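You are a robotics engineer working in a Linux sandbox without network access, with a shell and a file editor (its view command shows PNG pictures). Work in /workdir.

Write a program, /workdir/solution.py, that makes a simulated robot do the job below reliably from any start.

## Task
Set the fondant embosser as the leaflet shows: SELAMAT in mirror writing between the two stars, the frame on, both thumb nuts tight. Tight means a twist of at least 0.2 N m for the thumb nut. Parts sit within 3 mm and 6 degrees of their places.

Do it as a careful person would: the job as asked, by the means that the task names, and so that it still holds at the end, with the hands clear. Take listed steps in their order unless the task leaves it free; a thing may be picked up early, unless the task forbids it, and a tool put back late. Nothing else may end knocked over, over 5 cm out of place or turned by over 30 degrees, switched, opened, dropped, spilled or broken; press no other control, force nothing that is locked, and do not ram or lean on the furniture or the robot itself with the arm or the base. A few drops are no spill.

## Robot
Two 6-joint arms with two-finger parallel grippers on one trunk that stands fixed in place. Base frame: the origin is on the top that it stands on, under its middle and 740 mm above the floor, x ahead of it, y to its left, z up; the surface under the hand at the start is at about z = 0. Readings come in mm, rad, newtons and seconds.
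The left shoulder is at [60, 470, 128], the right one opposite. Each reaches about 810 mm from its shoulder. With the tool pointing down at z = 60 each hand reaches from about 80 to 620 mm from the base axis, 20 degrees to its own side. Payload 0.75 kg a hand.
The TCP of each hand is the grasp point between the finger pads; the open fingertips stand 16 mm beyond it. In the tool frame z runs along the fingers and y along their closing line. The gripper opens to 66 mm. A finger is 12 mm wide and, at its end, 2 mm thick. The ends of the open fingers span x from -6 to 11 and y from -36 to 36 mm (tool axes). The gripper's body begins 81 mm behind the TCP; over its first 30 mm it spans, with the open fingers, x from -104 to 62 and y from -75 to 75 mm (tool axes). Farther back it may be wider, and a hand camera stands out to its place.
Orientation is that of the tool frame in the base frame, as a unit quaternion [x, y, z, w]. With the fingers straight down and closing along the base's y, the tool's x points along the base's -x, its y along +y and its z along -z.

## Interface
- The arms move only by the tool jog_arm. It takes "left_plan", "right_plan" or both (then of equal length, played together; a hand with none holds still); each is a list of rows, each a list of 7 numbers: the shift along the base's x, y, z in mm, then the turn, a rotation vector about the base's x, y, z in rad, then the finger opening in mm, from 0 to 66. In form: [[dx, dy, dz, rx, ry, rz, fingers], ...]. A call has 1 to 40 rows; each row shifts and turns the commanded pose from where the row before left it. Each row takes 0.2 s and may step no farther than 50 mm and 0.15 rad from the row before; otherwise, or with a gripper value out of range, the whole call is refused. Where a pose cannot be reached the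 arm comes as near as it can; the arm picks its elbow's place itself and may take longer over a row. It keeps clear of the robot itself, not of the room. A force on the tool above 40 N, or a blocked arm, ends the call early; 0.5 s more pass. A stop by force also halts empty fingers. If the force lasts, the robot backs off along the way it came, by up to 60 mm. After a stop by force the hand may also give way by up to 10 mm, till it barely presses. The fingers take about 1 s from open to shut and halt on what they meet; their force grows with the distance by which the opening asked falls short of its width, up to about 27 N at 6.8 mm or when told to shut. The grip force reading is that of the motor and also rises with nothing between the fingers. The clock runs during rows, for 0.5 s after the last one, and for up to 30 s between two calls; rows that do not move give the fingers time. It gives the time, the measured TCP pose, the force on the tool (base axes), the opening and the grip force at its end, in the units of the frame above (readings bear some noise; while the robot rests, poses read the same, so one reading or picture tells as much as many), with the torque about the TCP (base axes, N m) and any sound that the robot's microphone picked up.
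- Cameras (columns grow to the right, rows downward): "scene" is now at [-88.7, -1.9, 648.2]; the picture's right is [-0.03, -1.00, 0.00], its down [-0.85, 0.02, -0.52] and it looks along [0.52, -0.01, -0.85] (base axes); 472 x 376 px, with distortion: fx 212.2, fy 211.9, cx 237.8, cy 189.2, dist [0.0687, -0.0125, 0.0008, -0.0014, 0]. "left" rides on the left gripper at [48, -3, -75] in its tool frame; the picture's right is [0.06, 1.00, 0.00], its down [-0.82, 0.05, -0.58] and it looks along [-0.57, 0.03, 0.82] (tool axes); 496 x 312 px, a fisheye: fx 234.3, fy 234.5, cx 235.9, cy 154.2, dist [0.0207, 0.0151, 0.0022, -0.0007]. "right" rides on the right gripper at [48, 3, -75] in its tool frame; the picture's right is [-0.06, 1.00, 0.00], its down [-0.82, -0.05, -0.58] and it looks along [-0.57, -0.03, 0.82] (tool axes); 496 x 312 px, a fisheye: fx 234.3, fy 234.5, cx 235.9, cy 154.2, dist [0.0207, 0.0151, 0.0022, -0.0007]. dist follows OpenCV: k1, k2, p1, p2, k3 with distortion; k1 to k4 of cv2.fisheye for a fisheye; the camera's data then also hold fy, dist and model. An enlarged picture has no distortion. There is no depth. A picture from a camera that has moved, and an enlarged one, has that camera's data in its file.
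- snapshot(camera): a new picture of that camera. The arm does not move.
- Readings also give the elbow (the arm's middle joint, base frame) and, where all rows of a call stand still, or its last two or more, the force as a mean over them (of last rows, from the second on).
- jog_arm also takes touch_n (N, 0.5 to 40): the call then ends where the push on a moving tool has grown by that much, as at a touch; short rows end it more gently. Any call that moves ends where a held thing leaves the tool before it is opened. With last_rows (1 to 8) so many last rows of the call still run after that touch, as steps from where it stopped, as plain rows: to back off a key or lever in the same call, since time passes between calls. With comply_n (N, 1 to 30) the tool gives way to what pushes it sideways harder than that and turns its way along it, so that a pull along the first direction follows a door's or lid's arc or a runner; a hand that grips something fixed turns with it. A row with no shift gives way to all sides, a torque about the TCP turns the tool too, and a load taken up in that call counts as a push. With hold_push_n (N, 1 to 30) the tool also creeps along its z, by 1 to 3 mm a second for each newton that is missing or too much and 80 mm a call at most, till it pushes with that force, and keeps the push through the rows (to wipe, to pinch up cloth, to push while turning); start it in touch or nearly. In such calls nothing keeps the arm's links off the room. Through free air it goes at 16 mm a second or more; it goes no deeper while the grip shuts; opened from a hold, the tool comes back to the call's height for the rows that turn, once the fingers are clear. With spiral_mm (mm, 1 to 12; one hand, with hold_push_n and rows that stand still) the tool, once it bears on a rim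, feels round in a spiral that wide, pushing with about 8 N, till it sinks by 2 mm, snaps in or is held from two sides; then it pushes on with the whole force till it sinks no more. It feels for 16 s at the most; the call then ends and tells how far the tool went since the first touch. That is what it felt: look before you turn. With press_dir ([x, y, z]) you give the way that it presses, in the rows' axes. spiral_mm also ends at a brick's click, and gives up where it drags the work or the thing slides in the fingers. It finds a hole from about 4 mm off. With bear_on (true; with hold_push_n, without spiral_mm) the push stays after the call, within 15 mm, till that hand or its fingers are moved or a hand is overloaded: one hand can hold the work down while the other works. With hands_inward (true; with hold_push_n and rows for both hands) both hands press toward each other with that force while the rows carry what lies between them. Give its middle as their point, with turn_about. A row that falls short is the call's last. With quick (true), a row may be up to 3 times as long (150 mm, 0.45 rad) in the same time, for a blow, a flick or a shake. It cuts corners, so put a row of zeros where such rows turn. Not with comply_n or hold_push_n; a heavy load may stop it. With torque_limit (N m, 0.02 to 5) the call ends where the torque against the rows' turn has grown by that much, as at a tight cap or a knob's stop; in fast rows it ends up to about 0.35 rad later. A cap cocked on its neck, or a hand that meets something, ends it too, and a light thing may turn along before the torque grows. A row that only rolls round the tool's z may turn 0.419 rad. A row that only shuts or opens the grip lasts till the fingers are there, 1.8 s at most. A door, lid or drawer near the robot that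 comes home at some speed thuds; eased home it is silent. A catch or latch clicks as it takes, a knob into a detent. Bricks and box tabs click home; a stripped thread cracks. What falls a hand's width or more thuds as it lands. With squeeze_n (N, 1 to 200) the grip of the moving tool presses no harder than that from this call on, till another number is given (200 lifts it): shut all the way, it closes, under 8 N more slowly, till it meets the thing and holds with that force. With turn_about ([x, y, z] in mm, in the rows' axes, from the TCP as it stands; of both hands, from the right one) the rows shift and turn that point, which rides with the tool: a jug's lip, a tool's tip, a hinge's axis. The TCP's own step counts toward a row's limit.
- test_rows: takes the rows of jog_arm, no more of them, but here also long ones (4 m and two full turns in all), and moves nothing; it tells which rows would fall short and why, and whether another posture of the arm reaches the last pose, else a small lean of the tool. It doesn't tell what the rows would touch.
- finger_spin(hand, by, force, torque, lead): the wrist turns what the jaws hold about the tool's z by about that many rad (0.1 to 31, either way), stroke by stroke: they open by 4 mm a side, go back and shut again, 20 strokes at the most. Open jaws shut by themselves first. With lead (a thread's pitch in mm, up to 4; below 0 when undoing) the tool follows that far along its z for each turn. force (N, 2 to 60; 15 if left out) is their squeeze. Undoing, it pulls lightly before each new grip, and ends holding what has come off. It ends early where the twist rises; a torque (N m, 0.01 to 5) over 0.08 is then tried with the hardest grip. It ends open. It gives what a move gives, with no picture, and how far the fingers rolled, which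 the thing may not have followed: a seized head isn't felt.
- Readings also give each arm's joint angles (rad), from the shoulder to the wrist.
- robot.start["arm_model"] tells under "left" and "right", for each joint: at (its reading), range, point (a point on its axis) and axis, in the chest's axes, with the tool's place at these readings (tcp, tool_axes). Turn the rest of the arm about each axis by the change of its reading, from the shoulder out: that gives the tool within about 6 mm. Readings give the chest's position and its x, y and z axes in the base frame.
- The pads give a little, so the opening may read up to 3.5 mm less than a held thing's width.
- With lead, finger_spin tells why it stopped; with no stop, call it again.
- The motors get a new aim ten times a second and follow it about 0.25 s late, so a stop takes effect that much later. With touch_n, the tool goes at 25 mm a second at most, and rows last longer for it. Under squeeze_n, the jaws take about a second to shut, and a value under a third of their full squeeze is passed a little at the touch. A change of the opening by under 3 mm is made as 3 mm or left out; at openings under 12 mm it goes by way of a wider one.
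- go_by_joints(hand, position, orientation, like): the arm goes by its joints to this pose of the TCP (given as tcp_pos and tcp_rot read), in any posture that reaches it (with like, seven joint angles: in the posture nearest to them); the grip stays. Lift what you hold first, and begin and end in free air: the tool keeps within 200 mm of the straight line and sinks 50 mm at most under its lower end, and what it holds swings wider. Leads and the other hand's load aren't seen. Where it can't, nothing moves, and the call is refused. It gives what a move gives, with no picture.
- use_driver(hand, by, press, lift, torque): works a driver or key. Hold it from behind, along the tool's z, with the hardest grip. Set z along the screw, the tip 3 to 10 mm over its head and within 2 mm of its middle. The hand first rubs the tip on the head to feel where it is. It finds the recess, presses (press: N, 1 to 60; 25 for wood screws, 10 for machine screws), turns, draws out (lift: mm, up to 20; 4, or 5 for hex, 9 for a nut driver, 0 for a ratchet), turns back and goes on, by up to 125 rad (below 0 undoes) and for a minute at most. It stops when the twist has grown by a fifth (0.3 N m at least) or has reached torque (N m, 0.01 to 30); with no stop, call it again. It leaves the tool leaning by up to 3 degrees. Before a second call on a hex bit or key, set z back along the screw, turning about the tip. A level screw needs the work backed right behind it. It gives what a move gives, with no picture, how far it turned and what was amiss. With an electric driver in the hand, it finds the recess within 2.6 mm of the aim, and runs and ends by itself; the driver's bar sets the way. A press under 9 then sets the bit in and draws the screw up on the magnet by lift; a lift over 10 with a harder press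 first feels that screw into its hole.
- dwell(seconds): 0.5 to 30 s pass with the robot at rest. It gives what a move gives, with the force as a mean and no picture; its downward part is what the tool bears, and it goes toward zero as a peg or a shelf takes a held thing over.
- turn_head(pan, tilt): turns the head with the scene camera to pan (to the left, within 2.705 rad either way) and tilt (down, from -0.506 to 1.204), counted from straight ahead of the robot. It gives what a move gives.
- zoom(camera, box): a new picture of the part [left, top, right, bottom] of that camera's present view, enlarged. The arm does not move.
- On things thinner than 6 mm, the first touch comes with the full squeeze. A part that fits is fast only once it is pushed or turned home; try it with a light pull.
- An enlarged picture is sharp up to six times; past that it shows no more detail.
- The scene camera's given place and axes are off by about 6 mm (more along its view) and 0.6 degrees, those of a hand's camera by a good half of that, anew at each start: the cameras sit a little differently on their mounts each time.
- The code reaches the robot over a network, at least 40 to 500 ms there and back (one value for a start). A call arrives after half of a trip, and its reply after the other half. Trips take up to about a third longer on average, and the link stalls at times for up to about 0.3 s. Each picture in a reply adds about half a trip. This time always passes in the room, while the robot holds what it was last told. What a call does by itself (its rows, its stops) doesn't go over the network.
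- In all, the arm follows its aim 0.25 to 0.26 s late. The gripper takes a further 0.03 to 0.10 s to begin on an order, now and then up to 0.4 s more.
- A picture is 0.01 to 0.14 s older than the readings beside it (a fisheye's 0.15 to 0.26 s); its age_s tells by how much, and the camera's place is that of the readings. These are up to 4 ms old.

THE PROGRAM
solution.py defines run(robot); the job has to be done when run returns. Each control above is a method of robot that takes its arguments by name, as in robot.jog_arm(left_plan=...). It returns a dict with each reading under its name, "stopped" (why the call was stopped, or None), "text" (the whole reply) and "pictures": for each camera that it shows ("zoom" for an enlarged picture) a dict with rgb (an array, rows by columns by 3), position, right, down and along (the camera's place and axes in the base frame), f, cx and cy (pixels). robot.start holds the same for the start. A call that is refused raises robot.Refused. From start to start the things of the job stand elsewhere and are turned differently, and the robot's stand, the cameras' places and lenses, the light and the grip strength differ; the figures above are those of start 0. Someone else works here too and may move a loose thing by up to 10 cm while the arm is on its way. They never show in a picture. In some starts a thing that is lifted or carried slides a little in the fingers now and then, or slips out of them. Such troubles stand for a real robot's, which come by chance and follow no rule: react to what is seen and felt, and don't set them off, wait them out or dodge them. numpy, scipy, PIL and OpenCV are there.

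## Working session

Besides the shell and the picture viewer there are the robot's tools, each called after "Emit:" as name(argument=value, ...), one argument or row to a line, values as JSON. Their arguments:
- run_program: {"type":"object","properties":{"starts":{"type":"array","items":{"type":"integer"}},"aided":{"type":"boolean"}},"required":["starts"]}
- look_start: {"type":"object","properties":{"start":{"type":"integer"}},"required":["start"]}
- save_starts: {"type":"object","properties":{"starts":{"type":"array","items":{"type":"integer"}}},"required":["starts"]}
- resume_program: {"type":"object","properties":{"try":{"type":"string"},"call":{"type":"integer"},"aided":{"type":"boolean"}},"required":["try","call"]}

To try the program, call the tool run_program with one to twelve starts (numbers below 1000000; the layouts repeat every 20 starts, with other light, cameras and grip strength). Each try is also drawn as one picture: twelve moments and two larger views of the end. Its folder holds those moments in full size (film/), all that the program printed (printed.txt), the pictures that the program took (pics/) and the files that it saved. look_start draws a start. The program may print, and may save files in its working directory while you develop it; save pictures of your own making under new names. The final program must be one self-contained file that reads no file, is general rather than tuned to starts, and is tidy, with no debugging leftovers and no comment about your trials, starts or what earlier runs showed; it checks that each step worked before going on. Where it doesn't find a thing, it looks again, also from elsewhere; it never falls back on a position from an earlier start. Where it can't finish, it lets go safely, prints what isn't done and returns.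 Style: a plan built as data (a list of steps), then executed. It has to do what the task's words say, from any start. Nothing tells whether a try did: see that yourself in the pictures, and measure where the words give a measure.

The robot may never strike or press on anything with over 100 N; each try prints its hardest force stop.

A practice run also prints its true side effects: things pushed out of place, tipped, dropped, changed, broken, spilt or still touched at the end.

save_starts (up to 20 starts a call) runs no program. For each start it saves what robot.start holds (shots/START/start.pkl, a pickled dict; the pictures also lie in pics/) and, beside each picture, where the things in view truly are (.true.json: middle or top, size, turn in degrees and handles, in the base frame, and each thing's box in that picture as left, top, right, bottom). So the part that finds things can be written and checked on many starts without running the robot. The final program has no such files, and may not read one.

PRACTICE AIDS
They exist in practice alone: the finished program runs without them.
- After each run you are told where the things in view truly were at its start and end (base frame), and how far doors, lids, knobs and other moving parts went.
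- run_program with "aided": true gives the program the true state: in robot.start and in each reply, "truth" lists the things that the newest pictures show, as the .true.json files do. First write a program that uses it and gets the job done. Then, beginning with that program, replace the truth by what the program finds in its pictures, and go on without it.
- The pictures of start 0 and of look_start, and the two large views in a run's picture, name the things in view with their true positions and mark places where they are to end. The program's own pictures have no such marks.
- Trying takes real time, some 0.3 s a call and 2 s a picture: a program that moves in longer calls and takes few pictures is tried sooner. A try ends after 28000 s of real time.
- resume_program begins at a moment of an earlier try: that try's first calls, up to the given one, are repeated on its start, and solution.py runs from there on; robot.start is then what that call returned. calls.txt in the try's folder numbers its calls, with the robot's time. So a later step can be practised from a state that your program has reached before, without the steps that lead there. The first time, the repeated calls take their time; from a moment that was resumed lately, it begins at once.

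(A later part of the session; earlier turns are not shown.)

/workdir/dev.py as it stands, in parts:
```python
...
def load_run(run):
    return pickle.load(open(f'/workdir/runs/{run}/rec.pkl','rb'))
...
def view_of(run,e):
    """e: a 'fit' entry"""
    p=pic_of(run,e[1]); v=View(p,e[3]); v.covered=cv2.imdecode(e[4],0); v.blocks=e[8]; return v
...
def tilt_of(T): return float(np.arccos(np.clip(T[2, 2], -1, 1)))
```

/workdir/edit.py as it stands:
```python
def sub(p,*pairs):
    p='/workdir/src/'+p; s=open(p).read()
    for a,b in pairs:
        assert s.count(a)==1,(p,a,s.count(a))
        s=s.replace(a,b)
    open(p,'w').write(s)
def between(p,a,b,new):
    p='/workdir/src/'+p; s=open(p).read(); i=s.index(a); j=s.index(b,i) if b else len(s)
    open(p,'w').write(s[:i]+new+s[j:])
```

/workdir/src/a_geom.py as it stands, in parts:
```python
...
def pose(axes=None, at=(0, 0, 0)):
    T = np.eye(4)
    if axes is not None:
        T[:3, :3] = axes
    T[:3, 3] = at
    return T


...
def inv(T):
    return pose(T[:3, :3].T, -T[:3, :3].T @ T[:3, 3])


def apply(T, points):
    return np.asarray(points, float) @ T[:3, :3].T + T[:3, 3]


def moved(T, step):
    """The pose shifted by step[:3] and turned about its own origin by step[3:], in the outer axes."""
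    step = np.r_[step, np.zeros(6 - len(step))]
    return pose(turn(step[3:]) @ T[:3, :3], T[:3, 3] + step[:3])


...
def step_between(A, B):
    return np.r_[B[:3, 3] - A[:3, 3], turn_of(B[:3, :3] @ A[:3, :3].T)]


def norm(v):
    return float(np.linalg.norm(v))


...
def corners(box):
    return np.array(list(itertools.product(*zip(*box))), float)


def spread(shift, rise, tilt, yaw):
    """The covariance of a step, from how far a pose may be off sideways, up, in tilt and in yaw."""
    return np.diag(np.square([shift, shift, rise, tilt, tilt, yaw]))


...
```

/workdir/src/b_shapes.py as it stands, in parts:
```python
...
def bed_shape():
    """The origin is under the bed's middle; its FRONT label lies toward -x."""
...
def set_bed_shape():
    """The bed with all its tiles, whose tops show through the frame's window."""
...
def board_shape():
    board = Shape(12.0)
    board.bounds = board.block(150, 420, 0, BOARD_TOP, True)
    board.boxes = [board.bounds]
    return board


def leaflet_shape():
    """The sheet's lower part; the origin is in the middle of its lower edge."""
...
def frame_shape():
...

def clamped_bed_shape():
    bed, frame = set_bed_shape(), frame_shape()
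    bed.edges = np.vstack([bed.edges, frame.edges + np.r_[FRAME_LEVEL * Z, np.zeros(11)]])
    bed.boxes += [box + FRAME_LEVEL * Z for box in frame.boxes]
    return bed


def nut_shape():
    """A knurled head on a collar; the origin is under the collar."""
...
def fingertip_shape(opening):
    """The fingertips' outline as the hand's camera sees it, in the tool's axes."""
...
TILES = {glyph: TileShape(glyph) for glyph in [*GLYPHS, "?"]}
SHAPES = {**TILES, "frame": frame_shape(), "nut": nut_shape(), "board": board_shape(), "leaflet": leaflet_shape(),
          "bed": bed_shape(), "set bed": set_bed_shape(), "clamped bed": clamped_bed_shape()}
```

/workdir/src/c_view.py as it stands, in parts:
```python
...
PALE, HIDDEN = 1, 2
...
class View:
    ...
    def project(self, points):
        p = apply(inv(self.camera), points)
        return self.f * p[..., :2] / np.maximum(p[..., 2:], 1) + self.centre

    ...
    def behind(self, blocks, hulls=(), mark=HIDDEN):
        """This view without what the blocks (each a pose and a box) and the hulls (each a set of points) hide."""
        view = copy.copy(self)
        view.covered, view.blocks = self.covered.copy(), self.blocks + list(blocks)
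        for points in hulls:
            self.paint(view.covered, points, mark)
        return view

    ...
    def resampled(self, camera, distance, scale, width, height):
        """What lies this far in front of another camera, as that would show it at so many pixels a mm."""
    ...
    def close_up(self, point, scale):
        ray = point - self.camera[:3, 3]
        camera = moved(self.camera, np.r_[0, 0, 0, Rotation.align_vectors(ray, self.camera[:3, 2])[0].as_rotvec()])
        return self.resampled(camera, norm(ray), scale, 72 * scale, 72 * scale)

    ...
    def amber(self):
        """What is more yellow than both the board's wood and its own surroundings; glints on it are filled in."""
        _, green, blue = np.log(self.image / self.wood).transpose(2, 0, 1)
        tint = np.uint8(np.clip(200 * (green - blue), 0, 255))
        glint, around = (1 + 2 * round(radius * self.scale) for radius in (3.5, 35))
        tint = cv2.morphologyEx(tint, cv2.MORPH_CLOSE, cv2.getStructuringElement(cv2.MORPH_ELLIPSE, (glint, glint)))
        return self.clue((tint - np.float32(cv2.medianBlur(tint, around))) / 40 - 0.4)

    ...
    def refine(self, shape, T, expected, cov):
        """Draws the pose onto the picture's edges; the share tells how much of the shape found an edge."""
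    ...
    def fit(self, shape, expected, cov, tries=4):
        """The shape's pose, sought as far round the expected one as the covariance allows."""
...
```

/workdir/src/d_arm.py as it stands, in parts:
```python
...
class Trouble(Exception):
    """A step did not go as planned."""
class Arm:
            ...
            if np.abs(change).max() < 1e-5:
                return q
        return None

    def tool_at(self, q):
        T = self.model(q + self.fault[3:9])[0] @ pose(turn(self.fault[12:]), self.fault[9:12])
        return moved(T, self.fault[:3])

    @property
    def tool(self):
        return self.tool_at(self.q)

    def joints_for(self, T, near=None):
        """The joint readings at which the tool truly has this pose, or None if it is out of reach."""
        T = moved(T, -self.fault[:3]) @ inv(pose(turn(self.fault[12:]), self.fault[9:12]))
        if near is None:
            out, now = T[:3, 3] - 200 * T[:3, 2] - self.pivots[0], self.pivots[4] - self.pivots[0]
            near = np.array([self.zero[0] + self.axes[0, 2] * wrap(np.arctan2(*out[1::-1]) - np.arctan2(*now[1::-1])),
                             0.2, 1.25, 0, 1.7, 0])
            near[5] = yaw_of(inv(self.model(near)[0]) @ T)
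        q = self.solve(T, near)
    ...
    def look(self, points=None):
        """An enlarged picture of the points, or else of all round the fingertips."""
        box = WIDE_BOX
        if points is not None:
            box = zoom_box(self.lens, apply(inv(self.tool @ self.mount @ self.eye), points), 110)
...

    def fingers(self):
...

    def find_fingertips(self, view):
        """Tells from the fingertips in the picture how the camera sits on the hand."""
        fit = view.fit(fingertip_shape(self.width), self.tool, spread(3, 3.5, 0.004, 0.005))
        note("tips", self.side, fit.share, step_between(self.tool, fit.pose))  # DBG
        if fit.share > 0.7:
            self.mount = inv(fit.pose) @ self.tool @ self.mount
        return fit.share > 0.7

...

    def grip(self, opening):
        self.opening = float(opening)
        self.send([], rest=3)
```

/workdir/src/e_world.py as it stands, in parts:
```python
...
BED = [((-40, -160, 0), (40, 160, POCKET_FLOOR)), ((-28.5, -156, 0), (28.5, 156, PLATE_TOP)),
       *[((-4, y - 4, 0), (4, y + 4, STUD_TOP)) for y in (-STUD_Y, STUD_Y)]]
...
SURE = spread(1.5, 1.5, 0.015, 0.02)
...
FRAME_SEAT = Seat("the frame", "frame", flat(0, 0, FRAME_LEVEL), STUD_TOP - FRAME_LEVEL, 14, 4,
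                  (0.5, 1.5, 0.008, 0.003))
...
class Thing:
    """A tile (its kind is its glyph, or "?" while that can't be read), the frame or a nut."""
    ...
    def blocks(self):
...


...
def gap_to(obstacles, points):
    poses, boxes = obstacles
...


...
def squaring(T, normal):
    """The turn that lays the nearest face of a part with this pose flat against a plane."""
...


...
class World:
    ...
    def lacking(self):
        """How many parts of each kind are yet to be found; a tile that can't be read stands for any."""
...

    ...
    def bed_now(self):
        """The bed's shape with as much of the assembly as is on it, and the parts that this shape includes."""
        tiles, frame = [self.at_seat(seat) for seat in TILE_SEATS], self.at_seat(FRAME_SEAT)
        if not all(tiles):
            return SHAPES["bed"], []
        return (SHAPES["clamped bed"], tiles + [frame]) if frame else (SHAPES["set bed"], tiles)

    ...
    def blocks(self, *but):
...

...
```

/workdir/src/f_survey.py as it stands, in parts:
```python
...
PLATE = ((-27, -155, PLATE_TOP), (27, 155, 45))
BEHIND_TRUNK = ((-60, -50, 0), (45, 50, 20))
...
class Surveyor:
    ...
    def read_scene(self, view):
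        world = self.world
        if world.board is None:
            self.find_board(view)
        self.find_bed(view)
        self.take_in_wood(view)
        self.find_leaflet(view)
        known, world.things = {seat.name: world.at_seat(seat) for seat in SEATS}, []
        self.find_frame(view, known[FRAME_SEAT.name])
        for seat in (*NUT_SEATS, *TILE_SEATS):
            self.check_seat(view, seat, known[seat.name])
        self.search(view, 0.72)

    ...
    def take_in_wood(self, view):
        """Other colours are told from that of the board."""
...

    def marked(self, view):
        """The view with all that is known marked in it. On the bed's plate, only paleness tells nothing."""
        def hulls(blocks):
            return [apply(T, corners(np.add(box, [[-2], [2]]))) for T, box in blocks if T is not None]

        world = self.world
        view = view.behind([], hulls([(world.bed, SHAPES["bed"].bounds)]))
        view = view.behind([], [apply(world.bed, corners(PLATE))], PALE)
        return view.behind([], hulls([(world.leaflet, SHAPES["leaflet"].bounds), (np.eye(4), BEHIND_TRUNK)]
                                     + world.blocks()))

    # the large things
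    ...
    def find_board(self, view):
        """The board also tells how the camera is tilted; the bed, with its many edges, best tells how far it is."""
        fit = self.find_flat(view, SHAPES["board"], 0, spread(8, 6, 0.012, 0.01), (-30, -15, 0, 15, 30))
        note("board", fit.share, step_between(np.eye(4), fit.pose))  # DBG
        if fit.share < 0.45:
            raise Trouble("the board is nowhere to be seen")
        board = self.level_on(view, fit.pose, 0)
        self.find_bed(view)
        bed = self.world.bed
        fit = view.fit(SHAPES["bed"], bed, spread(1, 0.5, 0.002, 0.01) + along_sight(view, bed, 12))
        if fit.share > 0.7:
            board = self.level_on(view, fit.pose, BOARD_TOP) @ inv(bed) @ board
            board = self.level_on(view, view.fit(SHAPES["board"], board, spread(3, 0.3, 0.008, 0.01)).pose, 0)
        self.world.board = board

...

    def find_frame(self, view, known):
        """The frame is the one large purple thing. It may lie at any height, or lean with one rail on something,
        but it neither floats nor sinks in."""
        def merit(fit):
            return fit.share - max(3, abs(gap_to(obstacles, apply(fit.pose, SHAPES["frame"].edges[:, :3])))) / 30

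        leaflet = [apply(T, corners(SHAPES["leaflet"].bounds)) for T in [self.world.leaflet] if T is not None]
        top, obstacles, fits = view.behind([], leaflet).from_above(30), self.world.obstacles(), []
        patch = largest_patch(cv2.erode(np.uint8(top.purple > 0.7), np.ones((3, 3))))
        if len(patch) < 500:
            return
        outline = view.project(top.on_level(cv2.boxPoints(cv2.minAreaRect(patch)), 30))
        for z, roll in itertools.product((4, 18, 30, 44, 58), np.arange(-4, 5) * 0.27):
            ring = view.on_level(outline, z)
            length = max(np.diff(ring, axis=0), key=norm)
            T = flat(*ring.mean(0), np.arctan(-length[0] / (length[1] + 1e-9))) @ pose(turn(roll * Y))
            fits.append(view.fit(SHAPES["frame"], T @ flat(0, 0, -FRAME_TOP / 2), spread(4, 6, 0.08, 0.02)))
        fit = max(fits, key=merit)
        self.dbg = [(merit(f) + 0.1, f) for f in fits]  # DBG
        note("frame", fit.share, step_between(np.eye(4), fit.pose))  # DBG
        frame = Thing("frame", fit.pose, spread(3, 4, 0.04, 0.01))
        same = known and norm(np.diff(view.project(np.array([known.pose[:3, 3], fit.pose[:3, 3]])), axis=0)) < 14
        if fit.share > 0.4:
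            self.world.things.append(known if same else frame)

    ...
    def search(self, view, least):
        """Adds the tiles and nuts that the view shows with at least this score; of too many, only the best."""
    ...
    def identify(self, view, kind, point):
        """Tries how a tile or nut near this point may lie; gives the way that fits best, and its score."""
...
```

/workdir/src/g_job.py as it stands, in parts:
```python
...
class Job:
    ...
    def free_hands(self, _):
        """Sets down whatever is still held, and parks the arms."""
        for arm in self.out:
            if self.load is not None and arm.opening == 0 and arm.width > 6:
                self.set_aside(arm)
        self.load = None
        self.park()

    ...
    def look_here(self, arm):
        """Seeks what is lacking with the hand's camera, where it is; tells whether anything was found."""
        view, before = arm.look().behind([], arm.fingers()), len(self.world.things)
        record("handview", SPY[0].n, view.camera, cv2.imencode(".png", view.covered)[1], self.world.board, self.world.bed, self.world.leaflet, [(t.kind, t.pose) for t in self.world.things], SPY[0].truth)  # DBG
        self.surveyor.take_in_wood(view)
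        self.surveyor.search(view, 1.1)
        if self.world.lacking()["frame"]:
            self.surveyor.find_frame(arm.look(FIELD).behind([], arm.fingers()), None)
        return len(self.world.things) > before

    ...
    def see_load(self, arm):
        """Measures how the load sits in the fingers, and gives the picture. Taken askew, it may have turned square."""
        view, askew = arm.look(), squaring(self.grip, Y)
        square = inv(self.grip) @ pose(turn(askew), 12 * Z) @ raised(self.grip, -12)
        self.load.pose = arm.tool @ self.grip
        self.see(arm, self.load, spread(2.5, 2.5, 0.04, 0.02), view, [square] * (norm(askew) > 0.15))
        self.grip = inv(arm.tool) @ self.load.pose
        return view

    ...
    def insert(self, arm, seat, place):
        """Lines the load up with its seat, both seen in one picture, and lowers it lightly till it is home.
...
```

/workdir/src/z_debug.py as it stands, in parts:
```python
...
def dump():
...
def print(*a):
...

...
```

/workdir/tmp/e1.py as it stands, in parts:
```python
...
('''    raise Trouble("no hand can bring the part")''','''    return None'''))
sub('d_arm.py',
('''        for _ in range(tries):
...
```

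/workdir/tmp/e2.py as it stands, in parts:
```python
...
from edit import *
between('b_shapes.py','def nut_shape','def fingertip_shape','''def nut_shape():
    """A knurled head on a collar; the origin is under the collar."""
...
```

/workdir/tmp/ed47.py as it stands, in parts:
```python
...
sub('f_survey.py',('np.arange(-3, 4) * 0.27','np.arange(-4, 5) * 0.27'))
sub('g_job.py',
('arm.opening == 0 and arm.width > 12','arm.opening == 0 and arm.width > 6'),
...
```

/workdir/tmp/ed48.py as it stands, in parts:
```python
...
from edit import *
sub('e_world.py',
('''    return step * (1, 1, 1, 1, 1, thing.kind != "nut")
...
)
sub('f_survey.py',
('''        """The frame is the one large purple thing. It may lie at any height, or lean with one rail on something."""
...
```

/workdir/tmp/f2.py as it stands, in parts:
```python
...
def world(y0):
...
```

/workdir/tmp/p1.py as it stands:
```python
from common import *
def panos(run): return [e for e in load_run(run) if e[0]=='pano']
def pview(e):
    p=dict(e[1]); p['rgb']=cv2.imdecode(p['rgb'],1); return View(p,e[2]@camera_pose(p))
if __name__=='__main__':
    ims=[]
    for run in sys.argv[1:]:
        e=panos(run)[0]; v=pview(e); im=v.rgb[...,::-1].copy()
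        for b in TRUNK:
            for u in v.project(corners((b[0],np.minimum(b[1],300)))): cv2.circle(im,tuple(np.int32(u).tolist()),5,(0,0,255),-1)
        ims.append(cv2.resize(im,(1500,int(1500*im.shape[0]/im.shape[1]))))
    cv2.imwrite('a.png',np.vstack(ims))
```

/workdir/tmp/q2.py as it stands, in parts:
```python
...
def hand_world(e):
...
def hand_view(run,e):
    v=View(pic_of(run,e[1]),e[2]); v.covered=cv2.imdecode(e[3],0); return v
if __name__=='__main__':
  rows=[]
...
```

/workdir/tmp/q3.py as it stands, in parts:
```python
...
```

```bash
cd /workdir; sed -n 12,75p src/b_shapes.py; cat > tmp/ed49.py <<'EOF'
import sys; sys.path.insert(0,'/workdir')
from edit import *
sub('b_shapes.py',
('''def clamped_bed_shape():''','''def frame_ends_shape():
    """The frame's short edges, which alone tell how far off it is."""
    ends = frame_shape()
    ends.edges = ends.edges[np.abs(ends.edges[:, 3]) > 0.1]
    return ends


def clamped_bed_shape():'''),
('''SHAPES = {**TILES, "frame": frame_shape(), "nut": nut_shape(), "board": board_shape(), "leaflet": leaflet_shape(),
          "bed": bed_shape(), "set bed": set_bed_shape(), "clamped bed": clamped_bed_shape()}''',
'''SHAPES = {**TILES, "frame": frame_shape(), "frame ends": frame_ends_shape(), "nut": nut_shape(), "board": board_shape(),
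          "leaflet": leaflet_shape(), "bed": bed_shape(), "set bed": set_bed_shape(), "full bed": full_bed_shape()}'''),
('def clamped_bed_shape','def full_bed_shape'))
sub('e_world.py',('"clamped bed"','"full bed"'))
sub('f_survey.py',
('''            return fit.share - max(3, abs(gap_to(obstacles, apply(fit.pose, SHAPES["frame"].edges[:, :3])))) / 30
''','''            gap = gap_to(obstacles, apply(fit.pose, SHAPES["frame"].edges[:, :3] * (1, 1, 0)))
            ends = view.refine(SHAPES["frame ends"], fit.pose, fit.pose, fit.cov)
            return fit.share + ends.share / 2 - max(0, -3 - gap, gap - 8) / 30
'''),('merit(f) + 0.1','merit(f)'))
EOF
python3 tmp/ed49.py; cd tmp; cat > q4.py <<'EOF'
from q2 import *
for run in sys.argv[1:]:
    R=load_run(run); out=[]
    for e in [e for e in R if e[0]=='handview' and e[1]<100]:
        f=[f for f in R if f[0]=='fit' and f[1]==e[1]+1 and f[2]=='frame']
        if not f: continue
        v=view_of(run,f[0]); w=hand_world(e); S=Surveyor(None,w); S.find_frame(v,None)
        m,f=max(S.dbg,key=lambda f:f[0]); out.append(f"{m:.2f} {f.share:.2f} e{norm(f.pose[:3,3]-apply(w.board,(100,0,24))):.0f} r{np.degrees(tilt_of(f.pose)):.0f}")
    print(run,' | '.join(out))
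EOF
ls -d ../runs/047_start* | xargs -n1 basename | xargs -P2 -n6 python3 q3.py | sort | cut -c10-; ls -d ../runs/047_start* | xargs -n1 basename | xargs -P2 -n6 python3 q4.py
```

```text
S_HALF = [(6.4, 5.5), (9, 3.05), (9, -3.05), (5.8, -5.5), (1.8, -4.3)]
GLYPHS = {
    "T": [[(9, 6.15), (9, -6.15)], [(9, 0), (-9, 0)]],
    "A": [[(-9, 6.5), (9, 0), (-9, -6.5)], [(-3.15, 4.39), (-3.15, -4.39)]],
    "M": [[(-9, 6.2), (9, 6.2), (-2.6, 0), (9, -6.2), (-9, -6.2)]],
    "L": [[(9, -4.6), (-9, -4.6), (-9, 5.7)]],
    "E": [[(9, 5.1), (9, -5.2), (-9, -5.2), (-9, 5.1)], [(0, -5.2), (0, 2.6)]],
    "S": [S_HALF + [(-x, -y) for x, y in S_HALF[::-1]]],
    "*": [[(6.73, 0), (-6.73, 0)], [(3.37, 5.83), (-3.37, -5.83)], [(3.37, -5.83), (-3.37, 5.83)]],
}


class Shape:
    """A part's edges and its solid boxes.

    An edge sample holds a point, the edge's direction, the normals of the two faces that meet there, whether it
    shows only as an outline, and the radius with which it is rounded.
    """

    def __init__(self, spacing, rounding=0.0):
        self.spacing, self.rounding, self.boxes, self.edges = spacing, rounding, [], np.zeros((0, 14))
        self.solids, self.bars = [], np.zeros((0, 8, 3))

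    def line(self, a, b, face, other, outline=False, spacing=None):
        a, b = np.array(a, float), np.array(b, float)
        count = max(1, round(norm(b - a) / (spacing or self.spacing)))
        self.add([np.r_[a + (b - a) * (0.05 + 0.9 * (k + 0.5) / count), unit(b - a), face, other, outline]
                  for k in range(count)])

    def add(self, samples):
        self.edges = np.vstack([self.edges, *(np.r_[s, self.rounding * (s[6:9] @ s[9:12] < 0.5)] for s in samples)])

    def rect(self, box, z, up, out):
        """The box's rim at height z, between a face that looks up (1) or down and sides that look out (1) or in."""
        (x0, y0, _), (x1, y1, _) = box
        for a, b, side in (((x0, y0), (x1, y0), -Y), ((x0, y1), (x1, y1), Y), ((x0, y0), (x0, y1), -X),
                           ((x1, y0), (x1, y1), X)):
            self.line((*a, z), (*b, z), up * Z if up else out * side, out * side)

    def block(self, x, y, low, high, stands=False):
        box = ((-x, -y, low), (x, y, high))
        self.rect(box, high, 1, 1)
        self.rect(box, low, 0 if stands else -1, 1)
        for s, t in itertools.product((-1, 1), repeat=2):
            self.line((s * x, t * y, low), (s * x, t * y, high), s * X, t * Y)
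        return box

    def ring(self, y, z, radius, up, out, count):
        for a in np.arange(count) * 2 * np.pi / count:
            side = turn(a * Z) @ X
            self.add([np.r_[radius * side + (0, y, z), np.cross(Z, side), up * Z if up else out * side, out * side, 0]])

    def barrel(self, y, low, high, radius):
        for a in np.arange(24) * np.pi / 12:
            left, side, right = (turn((a + k * np.pi / 24) * Z) @ X for k in (-1, 0, 1))
            self.line(radius * side + (0, y, low), radius * side + (0, y, high), left, right, True, 2.5)

    def hidden(self, eye, points):
        return np.any([ray_hits_box(eye, points, box) for box in self.boxes] + [np.zeros(len(points), bool)], 0)

    def facing(self, eye):
        """The edge samples that can be seen from the eye, which is given in the part's own axes."""
        sight = unit(eye - self.edges[:, :3])
200 2 375.0 14 | 1.15 0.77 [-0.14  1.87  1.36] roll -14 | 0.91 0.68 [-6.75  0.46 10.27] roll -12
200 3 363.0 16 | 1.24 0.83 [-0.26  1.97  1.17] roll 16 | 0.92 0.75 [-19.83   9.84  28.51] roll 18
200 4 374.0 14 | 1.09 0.70 [-0.73  0.8   2.1 ] roll -15 | 0.89 0.69 [14.26 -0.94 -0.72] roll 54
201 2 363.0 16 | 1.27 0.85 [-1.46 -0.23  1.49] roll 16 | 1.00 0.77 [-19.94   8.52  27.66] roll 18
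201 3 378.0 14 | 1.19 0.80 [-1.76 -0.14  2.92] roll -14 | 0.99 0.74 [-9.89 -1.7  13.78] roll -12
201 4 366.0 2 | 1.24 0.85 [-1.29 -0.11  1.46] roll 2 | 0.94 0.66 [-3.66 -0.2   1.74] roll -7
201 5 305.0 0 | 1.13 0.75 [-1.31  0.72  2.22] roll -0 | 1.03 0.68 [-0.5   0.43  4.58] roll -10
202 2 305.0 0 | 1.09 0.74 [-1.76 -0.01  2.09] roll 0 | 0.95 0.65 [-1.2  -0.76  4.34] roll -8
203 2 327.0 38 | 1.26 0.85 [-1.26 -0.05  1.36] roll 37 | 1.21 0.83 [-13.98  -1.25   5.2 ] roll 56
203 3 328.0 38 | 1.26 0.84 [-0.65  1.11  0.64] roll 38 | 1.24 0.81 [-15.39   1.57   8.08] roll 57
204 2 365.0 2 | 1.22 0.84 [-0.85 -0.33  1.06] roll 2 | 1.00 0.79 [  9.73  -4.22 -13.56] roll 0
204 3 372.0 13 | 1.09 0.69 [-1.   -0.4   2.15] roll -13 | 0.87 0.65 [-10.52   2.84  15.05] roll -11
204 5 364.0 16 | 1.22 0.81 [-1.02  0.14  1.34] roll 16 | 0.90 0.76 [-11.67   4.07  16.11] roll 17
204 6 306.0 0 | 1.09 0.74 [-1.78  0.72  1.26] roll -0 | 0.98 0.70 [-10.76  -0.4   15.29] roll 2
205 2 326.0 38 | 1.25 0.84 [-1.45  0.3   2.38] roll 37 | 1.24 0.82 [-14.88  -1.78   7.28] roll 56
205 3 368.0 2 | 1.22 0.84 [-1.4  0.5  2.1] roll 2 | 1.01 0.79 [-6.46  2.74  9.01] roll 3
205 4 368.0 2 | 1.22 0.84 [-0.99  0.26  1.34] roll 2 | 1.03 0.80 [  7.42  -3.75 -10.13] roll 1
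205 5 306.0 0 | 1.11 0.74 [-2.76  0.49  2.23] roll -0 | 0.99 0.71 [-11.27  -0.75  15.37] roll 2
205 6 305.0 0 | 1.09 0.73 [-2.67 -0.5   4.42] roll 0 | 0.99 0.70 [-9.65 -1.55 15.28] roll 2
206 3 360.0 17 | 1.23 0.82 [-0.89  0.78  0.6 ] roll 17 | 0.97 0.76 [-16.91   6.24  22.76] roll 19
206 4 326.0 38 | 1.25 0.84 [-1.02 -0.23  1.62] roll 37 | 1.22 0.81 [-13.97  -2.05   5.94] roll 56
206 5 357.0 20 | 1.24 0.84 [-0.73  0.58  0.47] roll 19 | 1.00 0.79 [-11.78   4.56  15.86] roll 20
206 6 306.0 0 | 1.07 0.74 [-1.62  0.96  1.21] roll -0 | 0.99 0.71 [-10.83  -0.44  15.39] roll 2
207 10 304.0 0 | 1.01 0.71 [-1.34  1.61  1.41] roll -0 | 0.96 0.68 [-2.72  1.02  7.37] roll -9
207 3 305.0 0 | 1.24 0.84 [-0.89 -0.28  0.65] roll -0 | 1.01 0.78 [  8.45   1.86 -13.2 ] roll -3
207 4 353.0 21 | 1.23 0.83 [-1.33  0.8   1.12] roll 21 | 1.03 0.78 [-10.86   4.07  14.42] roll 22
207 5 304.0 0 | 1.06 0.71 [-1.45  0.17  1.81] roll -0 | 0.99 0.65 [-0.53  0.02  4.38] roll -10
207 6 305.0 0 | 1.08 0.73 [-4.75  0.89  5.43] roll 0 | 1.01 0.67 [-1.56  0.46  4.19] roll -10
208 2 362.0 16 | 1.18 0.78 [-0.47  0.56  1.31] roll 15 | 1.09 0.79 [-9.16 -0.72 -3.44] roll 56
209 2 364.0 16 | 1.24 0.82 [-2.04  0.08  1.57] roll 16 | 1.17 0.81 [-36.37   2.01  20.36] roll 55
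209 3 327.0 38 | 1.26 0.85 [-1.46  0.35  1.45] roll 37 | 1.19 0.81 [-14.38  -1.22   5.51] roll 57
209 4 368.0 2 | 1.25 0.85 [-0.77  0.65  0.73] roll 2 | 0.90 0.79 [ 10.89  -3.13 -15.24] roll -0
209 5 306.0 0 | 1.09 0.73 [-2.35 -0.5   1.35] roll -0 | 0.96 0.66 [-4.45 -1.12  7.86] roll -8
209 7 305.0 0 | 1.07 0.73 [-1.59 -0.6   1.79] roll -0 | 0.95 0.69 [-10.09  -1.45  15.12] roll 2
210 2 354.0 21 | 1.20 0.80 [-0.78  0.09  1.56] roll 20 | 1.11 0.78 [-21.79   2.72   5.19] roll 55
211 2 364.0 16 | 1.25 0.85 [-1.89 -0.75  0.56] roll 17 | 0.94 0.79 [-12.02   3.16  15.48] roll 18
211 3 374.0 13 | 1.06 0.68 [-2.06  0.31  0.55] roll -12 | 0.86 0.63 [-12.16  -1.61  14.92] roll -10
047_start200 0.75 0.47 e70 r27 | 1.16 0.81 e11 r3 | 0.85 0.62 e131 r51 | 1.17 0.81 e3 r3
047_start201 1.03 0.75 e52 r57 | 1.18 0.82 e3 r4 | 0.86 0.63 e119 r49 | 1.18 0.81 e4 r4
047_start202 0.01 0.44 e147 r12 | 1.18 0.82 e2 r4 | 1.17 0.82 e3 r2
047_start203 1.07 0.66 e58 r43 | 1.18 0.82 e3 r3 | 0.66 0.66 e131 r43 | 1.17 0.81 e2 r1
047_start204 1.00 0.72 e50 r58 | 1.17 0.82 e2 r1 | 0.73 0.53 e130 r38 | 1.17 0.81 e3 r2
047_start205 1.01 0.73 e52 r60 | 1.16 0.81 e3 r2 | 0.79 0.52 e121 r41 | 1.18 0.81 e3 r2
047_start206 1.02 0.73 e48 r60 | 1.15 0.80 e4 r4 | 0.81 0.60 e119 r52 | 1.18 0.82 e2 r4
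047_start207 1.16 0.81 e5 r2 | 0.84 0.61 e122 r46 | 1.18 0.82 e4 r2
047_start208 1.00 0.73 e51 r57 | 1.15 0.81 e3 r1 | 0.75 0.59 e120 r51 | 1.16 0.81 e3 r3
047_start209 0.69 0.53 e68 r19 | 1.18 0.81 e3 r1 | 0.76 0.60 e114 r51 | 1.18 0.82 e2 r9
047_start210 1.00 0.73 e43 r58 | 1.15 0.81 e2 r2 | 0.85 0.62 e116 r49 | 1.17 0.81 e4 r4
047_start211 0.76 0.44 e72 r46 | 1.18 0.82 e4 r2 | 0.71 0.58 e118 r50 | 1.18 0.82 e5 r4
```

```bash
cd /workdir; cat > tmp/ed50.py <<'EOF'
import sys; sys.path.insert(0,'/workdir')
from edit import *
sub('f_survey.py',
('def find_frame(self, view, known):','def find_frame(self, view, least, known=None):'),
('self.find_frame(view, known[FRAME_SEAT.name])','self.find_frame(view, 0.7, known[FRAME_SEAT.name])'),
('ends.share / 2 - max','ends.share / 2 + fit.pose[2, 2] / 5 - max'),
('''        if fit.share > 0.4:
            self.world.things''','''        if merit(fit) > least:
            self.world.things'''),
('''    def marked(self, view):
        """The view with all that is known marked in it. On the bed's plate, only paleness tells nothing."""
''','''    def marked(self, view, kind="?"):
        """The view without the known things that might be taken for this kind of part.
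        On the bed's plate, only paleness tells nothing."""
'''),
('''        view = view.behind([], hulls([(world.bed, SHAPES["bed"].bounds)]))
        view = view.behind([], [apply(world.bed, corners(PLATE))], PALE)
        return view.behind([], hulls([(world.leaflet, SHAPES["leaflet"].bounds), (np.eye(4), BEHIND_TRUNK)]
                                     + world.blocks()))
''','''        unlike = [thing for thing in world.things if kind == "nut" != thing.kind]
        if kind == "nut":
            view = view.behind([(world.bed, BED[0])])
        else:
            view = view.behind([], hulls([(world.bed, SHAPES["bed"].bounds)]))
            view = view.behind([], [apply(world.bed, corners(PLATE))], PALE)
        return view.behind([], hulls([(world.leaflet, SHAPES["leaflet"].bounds), (np.eye(4), BEHIND_TRUNK)]
                                     + world.blocks(*unlike)))
'''))
sub('g_job.py',('arm.fingers()), None)','arm.fingers()), 1.28)'),
('''        view, askew = arm.look(), squaring(self.grip, Y)
''','''        if not arm.holding:
            raise Trouble("the part has slipped out of the fingers")
        view, askew = arm.look(), squaring(self.grip, Y)
'''),
('self.load is not None and arm.opening == 0 and arm.width > 6','self.load is not None and arm.holding'))
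sub('d_arm.py',('''    def grip(self, opening):''','''    @property
    def holding(self):
        return self.opening == 0 and self.width > 6

    def grip(self, opening):'''),
('spread(3, 3.5, 0.004, 0.005))','spread(4.5, 5, 0.004, 0.005), 16)'),
('''        if fit.share > 0.7:
            self.mount''','''        if fit.share > 0.76:
            self.mount'''),('return fit.share > 0.7','return fit.share > 0.76'))
EOF
python3 tmp/ed50.py; cd tmp; cat > q5.py <<'EOF'
from q2 import *
# fingertip refits
for run in sys.argv[1:]:
    out=[]
    for e in load_run(run):
        if e[0]=='fit' and e[2]=='other' and abs(e[6][0,0]-9)<1e-6:
            v=view_of(run,e); wd=[c for c in load_run(run) if c[0]=='call' and c[1]==e[1]-1][0][4]
            side='left' if e[5][1,3]>-35 else 'right'
            width=min(wd['left_gripper_width'],wd['right_gripper_width'])
            f=v.fit(fingertip_shape(width),e[5],spread(4.5,5,.004,.005),16); out.append(f'{e[7][1]:.2f}>{f.share:.2f} d{norm((f.pose-e[7][0])[:3,3]):.1f} of{norm((f.pose-e[5])[:3,3]):.0f}')
    print(run,*out,sep=' | ',flush=True)
EOF
ls -d ../runs/04[457]_start* | xargs -n1 basename | xargs -P2 -n6 python3 q5.py
```

```text
044_start112 | 0.86>0.86 d0.0 of2 | 0.84>0.84 d0.0 of4
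044_start118 | 0.85>0.85 d0.0 of5 | 0.86>0.86 d0.0 of6
044_start119 | 0.86>0.86 d0.0 of6 | 0.86>0.86 d0.0 of5
044_start113 | 0.86>0.86 d0.0 of3 | 0.85>0.85 d0.0 of3
044_start120 | 0.86>0.86 d0.0 of6 | 0.86>0.86 d0.0 of4
044_start114 | 0.86>0.86 d0.0 of5 | 0.86>0.86 d0.0 of6
044_start121 | 0.85>0.85 d0.0 of5 | 0.86>0.86 d0.0 of3
044_start115 | 0.86>0.86 d0.0 of4 | 0.86>0.86 d0.1 of8
044_start122 | 0.86>0.86 d0.0 of5 | 0.86>0.86 d0.1 of10
044_start116 | 0.85>0.85 d0.0 of2 | 0.86>0.86 d0.0 of2
044_start123 | 0.85>0.84 d0.1 of9 | 0.86>0.86 d0.0 of6
044_start117 | 0.85>0.85 d0.0 of6 | 0.86>0.86 d0.0 of3
045_start129 | 0.86>0.86 d0.0 of5 | 0.84>0.84 d0.0 of6
045_start117 | 0.85>0.85 d0.0 of6 | 0.86>0.86 d0.0 of3
045_start124 | 0.86>0.86 d0.0 of6 | 0.86>0.86 d0.0 of3
045_start130 | 0.86>0.86 d0.0 of4 | 0.86>0.86 d0.0 of4
045_start125 | 0.85>0.85 d0.0 of3 | 0.86>0.86 d0.0 of6
045_start131 | 0.86>0.86 d0.0 of7 | 0.82>0.82 d0.1 of7
045_start126 | 0.86>0.86 d0.0 of4 | 0.86>0.86 d0.0 of4
045_start136 | 0.85>0.85 d0.1 of8 | 0.86>0.86 d0.0 of2
045_start137 | 0.83>0.83 d0.0 of2 | 0.84>0.84 d0.0 of2
045_start127 | 0.86>0.86 d0.0 of2 | 0.85>0.84 d0.0 of2
045_start128 | 0.86>0.86 d0.0 of1 | 0.85>0.85 d0.1 of6
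045_start142 | 0.85>0.85 d0.0 of4 | 0.85>0.85 d0.0 of2
047_start200 | 0.86>0.86 d0.0 of3 | 0.86>0.86 d0.0 of6
047_start206 | 0.85>0.85 d0.0 of6 | 0.86>0.86 d0.0 of3
047_start201 | 0.86>0.86 d0.0 of3 | 0.86>0.86 d0.1 of7
047_start202 | 0.85>0.85 d0.0 of2 | 0.85>0.85 d0.0 of8
047_start203 | 0.83>0.83 d0.0 of4 | 0.86>0.86 d0.0 of4
047_start207 | 0.86>0.86 d0.0 of2 | 0.67>0.84 d10.2 of11 | 0.70>0.82 d12.0 of11 | 0.65>0.76 d10.3 of11 | 0.65>0.84 d11.7 of11 | 0.67>0.83 d9.8 of11 | 0.86>0.86 d0.1 of11
047_start204 | 0.82>0.82 d0.0 of6 | 0.86>0.86 d0.0 of3
047_start208 | 0.86>0.86 d0.0 of2 | 0.86>0.86 d0.0 of6
047_start205 | 0.85>0.85 d0.0 of3 | 0.86>0.86 d0.0 of4
047_start209 | 0.86>0.86 d0.0 of4 | 0.85>0.85 d0.0 of4
047_start210 | 0.86>0.86 d0.0 of6 | 0.86>0.86 d0.1 of7
047_start211 | 0.86>0.86 d0.1 of5 | 0.86>0.86 d0.0 of6
```

```bash
cd /workdir/tmp; cat > q5b.py <<'EOF'
from q2 import *
for run in sys.argv[1:]:
    for e in load_run(run):
        if e[0]=='fit' and e[2]=='other' and abs(e[6][0,0]-9)<1e-6:
            v=view_of(run,e); wd=[c for c in load_run(run) if c[0]=='call' and c[1]==e[1]-1][0][4]
            width=min(wd['left_gripper_width'],wd['right_gripper_width']); s=fingertip_shape(width); cov=spread(4.5,5,.004,.005)
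            f=v.fit(s,e[5],cov,16); g=v.fit(s,f.pose,spread(2,2,.002,.002))
            print(run,e[1],f'{f.share:.2f}',(inv(e[5])@f.pose)[:3,3],f'{g.share:.2f}',(inv(e[5])@g.pose)[:3,3],np.degrees(step_between(f.pose,g.pose)[3:]))
EOF
python3 q5b.py 047_start207 047_start204 045_start131 045_start137
cat > q6.py <<'EOF'
from q2 import *
def true_pos(w,t):
    y0=min((-35,15,-85),key=lambda y:abs(y-w.bed[1,3])); return np.array(t['centre'])+np.r_[w.bed[:2,3]-(305,y0),0]
def report(w,truth,new):
    out=[]
    for x in new:
        c=apply(x.pose,10*Z); t=min((t for t in truth if 'nut' in t['name']),key=lambda t:norm(true_pos(w,t)-c),default=None)
        out.append('FALSE' if t is None else f"{t['centre']} e{norm(true_pos(w,t)-c):.0f} tilt {t['tilt']}/{np.degrees(tilt_of(x.pose)):.0f} s{x.dbg[2]}")
    return out
if __name__=='__main__':
  for run in sys.argv[1:]:
    seen=collections.Counter()
    for e in load_run(run):
        if e[0]=='pano' and e[3] is not None and e[6]:
            key=str([t['centre'] for t in e[6] if 'nut' in t['name']]); seen[key]+=1
            if seen[key]>1: continue
            v=pview(e); w=World(FEET); w.board,w.bed=e[3],e[4]; w.things=[Thing(k,T,SURE if s else 2*SURE) for k,T,s in e[5]]; S=Surveyor(None,w); S.read_scene(v)
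            n=[t for t in w.things if t.kind=='nut']
            print(run,'pano',len(w.things),len(n),report(w,e[6],[t for t in n if hasattr(t,'dbg')]),flush=True)
        if e[0]=='handview' and e[1]>100 and e[8]:
            w=hand_world(e); key=str(np.round(e[2][:3,3]/20)); seen[key]+=1
            if not w.lacking()['nut'] or seen[key]>1: continue
            v=hand_view(run,e); S=Surveyor(None,w); S.take_in_wood(v); old=list(w.things); S.search(v,1.1)
            print(run,'hand',e[1],report(w,e[8],[t for t in w.things if t not in old and t.kind=='nut']),flush=True)
EOF
ls -d ../runs/047_start20[1245679] | xargs -n1 basename | xargs -P2 -n1 python3 q6.py | sort -s -k1,1
```

```text
047_start207 24 0.86 [-0.65  0.19  1.36] 0.86 [-0.65  0.19  1.37] [-0.    0.01  0.  ]
047_start207 41 0.84 [-7.39 -0.58  7.68] 0.84 [-7.43 -0.58  7.79] [ 0.   -0.02  0.03]
047_start207 43 0.82 [-7.97 -0.43  8.05] 0.82 [-8.02 -0.43  8.19] [ 0.   -0.01  0.  ]
047_start207 45 0.76 [-7.76 -0.63  7.77] 0.76 [-7.85 -0.66  8.04] [-0.01  0.04  0.04]
047_start207 48 0.84 [-7.58 -0.64  7.37] 0.84 [-7.62 -0.65  7.47] [ 0.   -0.02  0.03]
047_start207 70 0.83 [-7.53 -0.62  7.36] 0.83 [-7.57 -0.63  7.47] [ 0.   -0.02  0.03]
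047_start207 72 0.86 [-7.4  -0.78  7.48] 0.86 [-7.44 -0.79  7.57] [-0.02 -0.    0.03]
047_start204 24 0.82 [ 4.17 -0.74 -4.04] 0.82 [ 4.18 -0.74 -4.06] [-0.    0.01  0.  ]
047_start204 41 0.86 [0.33 1.41 2.59] 0.86 [0.32 1.41 2.61] [0.   0.   0.01]
045_start131 24 0.86 [-6.46 -1.42  1.5 ] 0.86 [-6.48 -1.42  1.53] [-0.    0.01  0.01]
045_start131 35 0.82 [-5.23 -3.42  3.36] 0.83 [-5.25 -3.43  3.4 ] [0.01 0.   0.  ]
045_start137 21 0.83 [-1.13 -1.22  0.81] 0.83 [-1.15 -1.21  0.84] [-0.01 -0.02 -0.03]
045_start137 32 0.84 [-1.35 -1.85 -0.49] 0.85 [-1.36 -1.86 -0.46] [ 0.01 -0.02  0.04]
047_start201 pano 12 2 ['[425.0, -310.0, 24.0] e3 tilt 0/0 s1.44', '[425.0, -245.0, 24.0] e2 tilt 0/0 s1.43']
047_start201 pano 12 2 ['[425.0, -310.0, 24.0] e3 tilt 0/0 s1.43', '[198.0, 35.0, 24.0] e4 tilt 180/0 s1.32']
047_start201 pano 12 2 ['[425.0, -310.0, 24.0] e3 tilt 0/0 s1.43', '[397.0, 290.0, 27.0] e3 tilt 90/90 s1.3']
047_start201 pano 12 2 ['[428.0, -200.0, 24.0] e6 tilt 180/90 s1.33']
047_start201 hand 880 []
047_start201 hand 904 ['[428.0, -200.0, 24.0] e4 tilt 180/0 s1.32']
047_start201 pano 12 2 ['[376.0, -251.0, 27.0] e3 tilt 90/90 s1.4']
047_start201 pano 12 2 []
047_start202 pano 12 2 ['[428.0, -240.0, 24.0] e2 tilt 0/0 s1.41', '[425.0, -195.0, 24.0] e2 tilt 0/0 s1.42']
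047_start202 pano 12 2 ['[428.0, -240.0, 24.0] e2 tilt 0/0 s1.38', '[229.0, 95.0, 24.0] e4 tilt 180/0 s1.31']
047_start202 pano 12 2 ['[428.0, -240.0, 24.0] e2 tilt 0/0 s1.4', '[229.0, 141.0, 27.0] e1 tilt 90/90 s1.3']
047_start202 hand 480 ['[229.0, 141.0, 27.0] e1 tilt 90/90 s1.16']
047_start202 hand 485 ['[229.0, 141.0, 27.0] e1 tilt 90/91 s1.2']
047_start202 pano 12 2 ['[430.0, -208.0, 24.0] e1 tilt 180/180 s1.33']
047_start202 pano 12 2 []
047_start204 pano 12 2 ['[425.0, -310.0, 24.0] e1 tilt 0/1 s1.41', '[420.0, -237.0, 24.0] e1 tilt 0/0 s1.44']
047_start204 pano 12 2 ['[425.0, -310.0, 24.0] e1 tilt 0/1 s1.42', '[255.0, 19.0, 30.0] e5 tilt 127/16 s0.94']
047_start204 hand 596 []
047_start204 hand 620 []
047_start204 hand 623 []
047_start204 hand 626 []
047_start204 hand 629 []
047_start204 hand 632 []
047_start204 hand 634 []
047_start204 hand 637 []
047_start204 hand 639 []
047_start204 hand 662 []
047_start204 hand 794 ['[255.0, 19.0, 30.0] e3 tilt 127/90 s1.21']
047_start205 pano 12 2 ['[425.0, -310.0, 24.0] e2 tilt 0/0 s1.41', '[425.0, -245.0, 24.0] e2 tilt 0/0 s1.4']
047_start205 pano 12 2 ['[425.0, -310.0, 24.0] e2 tilt 0/0 s1.41', '[234.0, 18.0, 24.0] e1 tilt 0/0 s1.47']
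047_start205 pano 12 2 ['[404.0, -281.0, 26.0] e7 tilt 59/0 s1.01']
047_start205 hand 862 ['[404.0, -281.0, 26.0] e2 tilt 59/59 s1.38']
047_start205 pano 12 2 ['[215.0, -4.0, 24.0] e1 tilt 0/0 s1.46']
047_start205 pano 12 2 []
047_start206 pano 12 2 ['[425.0, -245.0, 24.0] e1 tilt 0/0 s1.42', '[425.0, -310.0, 24.0] e1 tilt 0/1 s1.41']
047_start206 pano 12 2 ['[425.0, -310.0, 24.0] e1 tilt 0/1 s1.41', '[249.0, 17.0, 26.0] e3 tilt 59/36 s1.06']
047_start206 hand 628 []
047_start206 hand 653 []
047_start206 hand 656 []
047_start206 hand 659 []
047_start206 hand 662 []
047_start206 hand 665 []
047_start206 hand 667 []
047_start206 hand 670 []
047_start206 hand 672 []
047_start206 hand 695 ['[249.0, 17.0, 26.0] e8 tilt 59/0 s1.25']
047_start206 hand 742 ['[249.0, 17.0, 26.0] e4 tilt 59/0 s1.28']
047_start206 hand 791 ['[249.0, 17.0, 26.0] e8 tilt 59/0 s1.21']
047_start207 pano 12 2 ['[431.0, -317.0, 24.0] e1 tilt 0/0 s1.42', '[425.0, -245.0, 24.0] e1 tilt 0/0 s1.42']
047_start207 pano 12 2 ['[431.0, -317.0, 24.0] e1 tilt 0/0 s1.42', '[206.0, 24.0, 27.0] e1 tilt 90/90 s1.26']
047_start207 hand 608 ['[206.0, 24.0, 27.0] e3 tilt 90/0 s1.29']
047_start207 hand 613 ['[206.0, 24.0, 27.0] e1 tilt 90/90 s1.34']
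047_start207 pano 12 2 ['[431.0, -317.0, 24.0] e1 tilt 0/0 s1.41', '[217.0, 114.0, 27.0] e0 tilt 90/90 s1.41']
047_start207 pano 12 2 ['[329.0, -222.0, 26.0] e1 tilt 59/59 s1.38']
047_start207 pano 12 2 ['[387.0, -320.0, 24.0] e1 tilt 0/0 s1.41']
047_start207 pano 12 2 []
047_start209 pano 12 2 ['[407.0, -252.0, 24.0] e1 tilt 0/0 s1.41', '[423.0, -320.0, 24.0] e1 tilt 0/0 s1.43']
047_start209 pano 12 2 ['[423.0, -320.0, 24.0] e1 tilt 0/0 s1.43', '[230.0, 25.0, 24.0] e1 tilt 0/0 s1.43']
047_start209 hand 621 []
047_start209 pano 11 1 ['[423.0, -320.0, 24.0] e1 tilt 0/0 s1.43']
047_start209 hand 889 ['[223.0, 102.0, 24.0] e1 tilt 0/0 s1.4']
047_start209 pano 12 2 ['[181.0, -60.0, 24.0] e8 tilt 180/0 s1.01']
047_start209 pano 12 2 []
```

```bash
cd /workdir; python3 -c "
from edit import *
sub('f_survey.py',('marked = self.marked(view)','marked = self.marked(view, kind)'))"; cd tmp; ls -d ../runs/047_start20[1245679] | xargs -n1 basename | xargs -P2 -n1 python3 q6.py | sort -s -k1,1 | sed "s/'\[4[0-9.]*, -[0-9.]*, 24.0\] e[0-3] tilt 0\/[01] s1.[0-9]*',\? \?//g" | grep -v "pano 12 2 \[\]"
```

```text
047_start201 pano 12 2 ['[198.0, 35.0, 24.0] e4 tilt 180/0 s1.32']
047_start201 pano 12 2 ['[397.0, 290.0, 27.0] e3 tilt 90/90 s1.3']
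047_start201 pano 12 2 ['[428.0, -200.0, 24.0] e6 tilt 180/90 s1.33']
047_start201 hand 880 []
047_start201 hand 904 ['[428.0, -200.0, 24.0] e4 tilt 180/0 s1.32']
047_start201 pano 12 2 ['[376.0, -251.0, 27.0] e3 tilt 90/90 s1.4']
047_start202 pano 12 2 ['[229.0, 95.0, 24.0] e4 tilt 180/0 s1.31']
047_start202 pano 12 2 ['[229.0, 141.0, 27.0] e1 tilt 90/90 s1.3']
047_start202 hand 480 ['[229.0, 141.0, 27.0] e1 tilt 90/90 s1.16']
047_start202 hand 485 ['[229.0, 141.0, 27.0] e1 tilt 90/91 s1.2']
047_start202 pano 12 2 ['[430.0, -208.0, 24.0] e1 tilt 180/180 s1.33']
047_start204 pano 12 2 ['[255.0, 19.0, 30.0] e2 tilt 127/1 s1.19']
047_start204 hand 596 ['[255.0, 19.0, 30.0] e2 tilt 127/0 s1.32']
047_start204 hand 620 ['[255.0, 19.0, 30.0] e6 tilt 127/0 s1.11']
047_start204 hand 623 []
047_start204 hand 626 []
047_start204 hand 629 []
047_start204 hand 632 []
047_start204 hand 634 []
047_start204 hand 637 []
047_start204 hand 639 []
047_start204 hand 662 ['[255.0, 19.0, 30.0] e3 tilt 127/48 s1.43']
047_start204 hand 794 ['[255.0, 19.0, 30.0] e4 tilt 127/0 s1.2']
047_start205 pano 12 2 ['[234.0, 18.0, 24.0] e1 tilt 0/0 s1.47']
047_start205 pano 12 2 ['[404.0, -281.0, 26.0] e7 tilt 59/0 s1.01']
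047_start205 hand 862 ['[404.0, -281.0, 26.0] e2 tilt 59/59 s1.38']
047_start205 pano 12 2 ['[215.0, -4.0, 24.0] e1 tilt 0/0 s1.46']
047_start206 pano 12 2 ['[249.0, 17.0, 26.0] e4 tilt 59/1 s1.01']
047_start206 hand 628 []
047_start206 hand 653 []
047_start206 hand 656 []
047_start206 hand 659 []
047_start206 hand 662 []
047_start206 hand 665 []
047_start206 hand 667 []
047_start206 hand 670 []
047_start206 hand 672 []
047_start206 hand 695 ['[249.0, 17.0, 26.0] e7 tilt 59/0 s1.25']
047_start206 hand 742 ['[249.0, 17.0, 26.0] e4 tilt 59/0 s1.28']
047_start206 hand 791 ['[249.0, 17.0, 26.0] e8 tilt 59/1 s1.24']
047_start207 pano 12 2 ['[206.0, 24.0, 27.0] e1 tilt 90/90 s1.26']
047_start207 hand 608 ['[206.0, 24.0, 27.0] e3 tilt 90/0 s1.29']
047_start207 hand 613 ['[206.0, 24.0, 27.0] e1 tilt 90/90 s1.34']
047_start207 pano 12 2 ['[217.0, 114.0, 27.0] e0 tilt 90/90 s1.41']
047_start207 pano 12 2 ['[329.0, -222.0, 26.0] e1 tilt 59/59 s1.38']
047_start207 pano 12 2 ['[387.0, -320.0, 24.0] e1 tilt 0/0 s1.41']
047_start209 pano 12 2 ['[230.0, 25.0, 24.0] e1 tilt 0/0 s1.43']
047_start209 hand 621 []
047_start209 pano 11 1 []
047_start209 hand 889 ['[223.0, 102.0, 24.0] e1 tilt 0/0 s1.4']
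047_start209 pano 12 2 ['[181.0, -60.0, 24.0] e8 tilt 180/0 s1.01']
```

```bash
cd /workdir/tmp; cat > q7.py <<'EOF'
from q6 import *
# collect close-ups of loose nuts
out=[]
for run in sorted(os.path.basename(d) for d in glob.glob('../runs/04[3-9]_start*')+glob.glob('../runs/05*_start*')):
    if not os.path.exists(f'../runs/{run}/rec.pkl'): continue
    R=load_run(run); seen=collections.Counter(); w=None
    truth={c[1]:c[4].get('truth') for c in R if c[0]=='call'}
    for e in R:
        if e[0]=='pano' and e[3] is not None and e[6]:
            w=World(FEET); w.board,w.bed=e[3],e[4]; tr=e[6]; get=lambda:pview(e); tag='p'
        elif e[0]=='handview' and e[1]>100 and e[8]: tr=e[8]; get=lambda:hand_view(run,e); tag='h'
        else: continue
        for t in tr:
            if 'nut' not in t['name'] or t['centre'][2]>40: continue
            if t['tilt']<5 and t['centre'][0]>395: continue
            c=true_pos(w,t); key=str(t['centre'])+(tag if tag=='p' else str(np.round(e[2][:3,3]/30)))
            seen[key]+=1
            if seen[key]>1: continue
            v=get(); u=v.project(c)
            if (u<15).any() or (u>v.size-15).any() or v.covered[int(u[1]),int(u[0])]: continue
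            S=Surveyor(None,w); S.take_in_wood(v); m=S.marked(v,'nut').close_up(c,4)
            m=S.marked(v,'nut'); ray=c-m.camera[:3,3]; cam=moved(m.camera,np.r_[0,0,0,Rotation.align_vectors(ray,m.camera[:3,2])[0].as_rotvec()])
            m=m.resampled(cam,norm(ray),4,480,480); del m.image
            out.append((run,tag,t,c,w,m))
pickle.dump(out,open('nuts.pkl','wb')); print(len(out))
EOF
python3 q7.py; cat > q8.py <<'EOF'
from q6 import *
D=pickle.load(open('nuts.pkl','rb'))
for d in D: d[5].image=cv2.GaussianBlur(d[5].rgb.astype(np.float32)+14,(0,0),.7)
if __name__=='__main__':
    ims=[];good=0;t0=time.time()
    for k,(run,tag,t,c,w,m) in enumerate(D):
        s,x=Surveyor(None,w).identify(m,'nut',c+(1.5,-1,0)); f=m.close_up(c,2); ok=abs(np.degrees(tilt_of(x.pose))-t['tilt'])<10; good+=ok
        im=big(f,[(x.shape,x.pose,(0,255,0) if ok else (0,0,255))],(22,22,122,122),2); a=cv2.resize(np.uint8(255*f.amber[22:122,22:122]),(60,60)); im[-60:,:60]=a[...,None]
        cv2.putText(im,f"{k}{tag} {t['tilt']}/{np.degrees(tilt_of(x.pose)):.0f} {s:.2f}",(2,14),0,.5,(0,0,0),2); ims.append(im)
    print(good,len(D),(time.time()-t0)/len(D))
    ims+=[ims[0]*0]*(-len(ims)%9); cv2.imwrite('a.png',np.vstack([np.hstack(ims[i:i+9]) for i in range(0,len(ims),9)]))
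EOF
python3 q8.py
```

```text
40
21 40 0.1996939480304718
```

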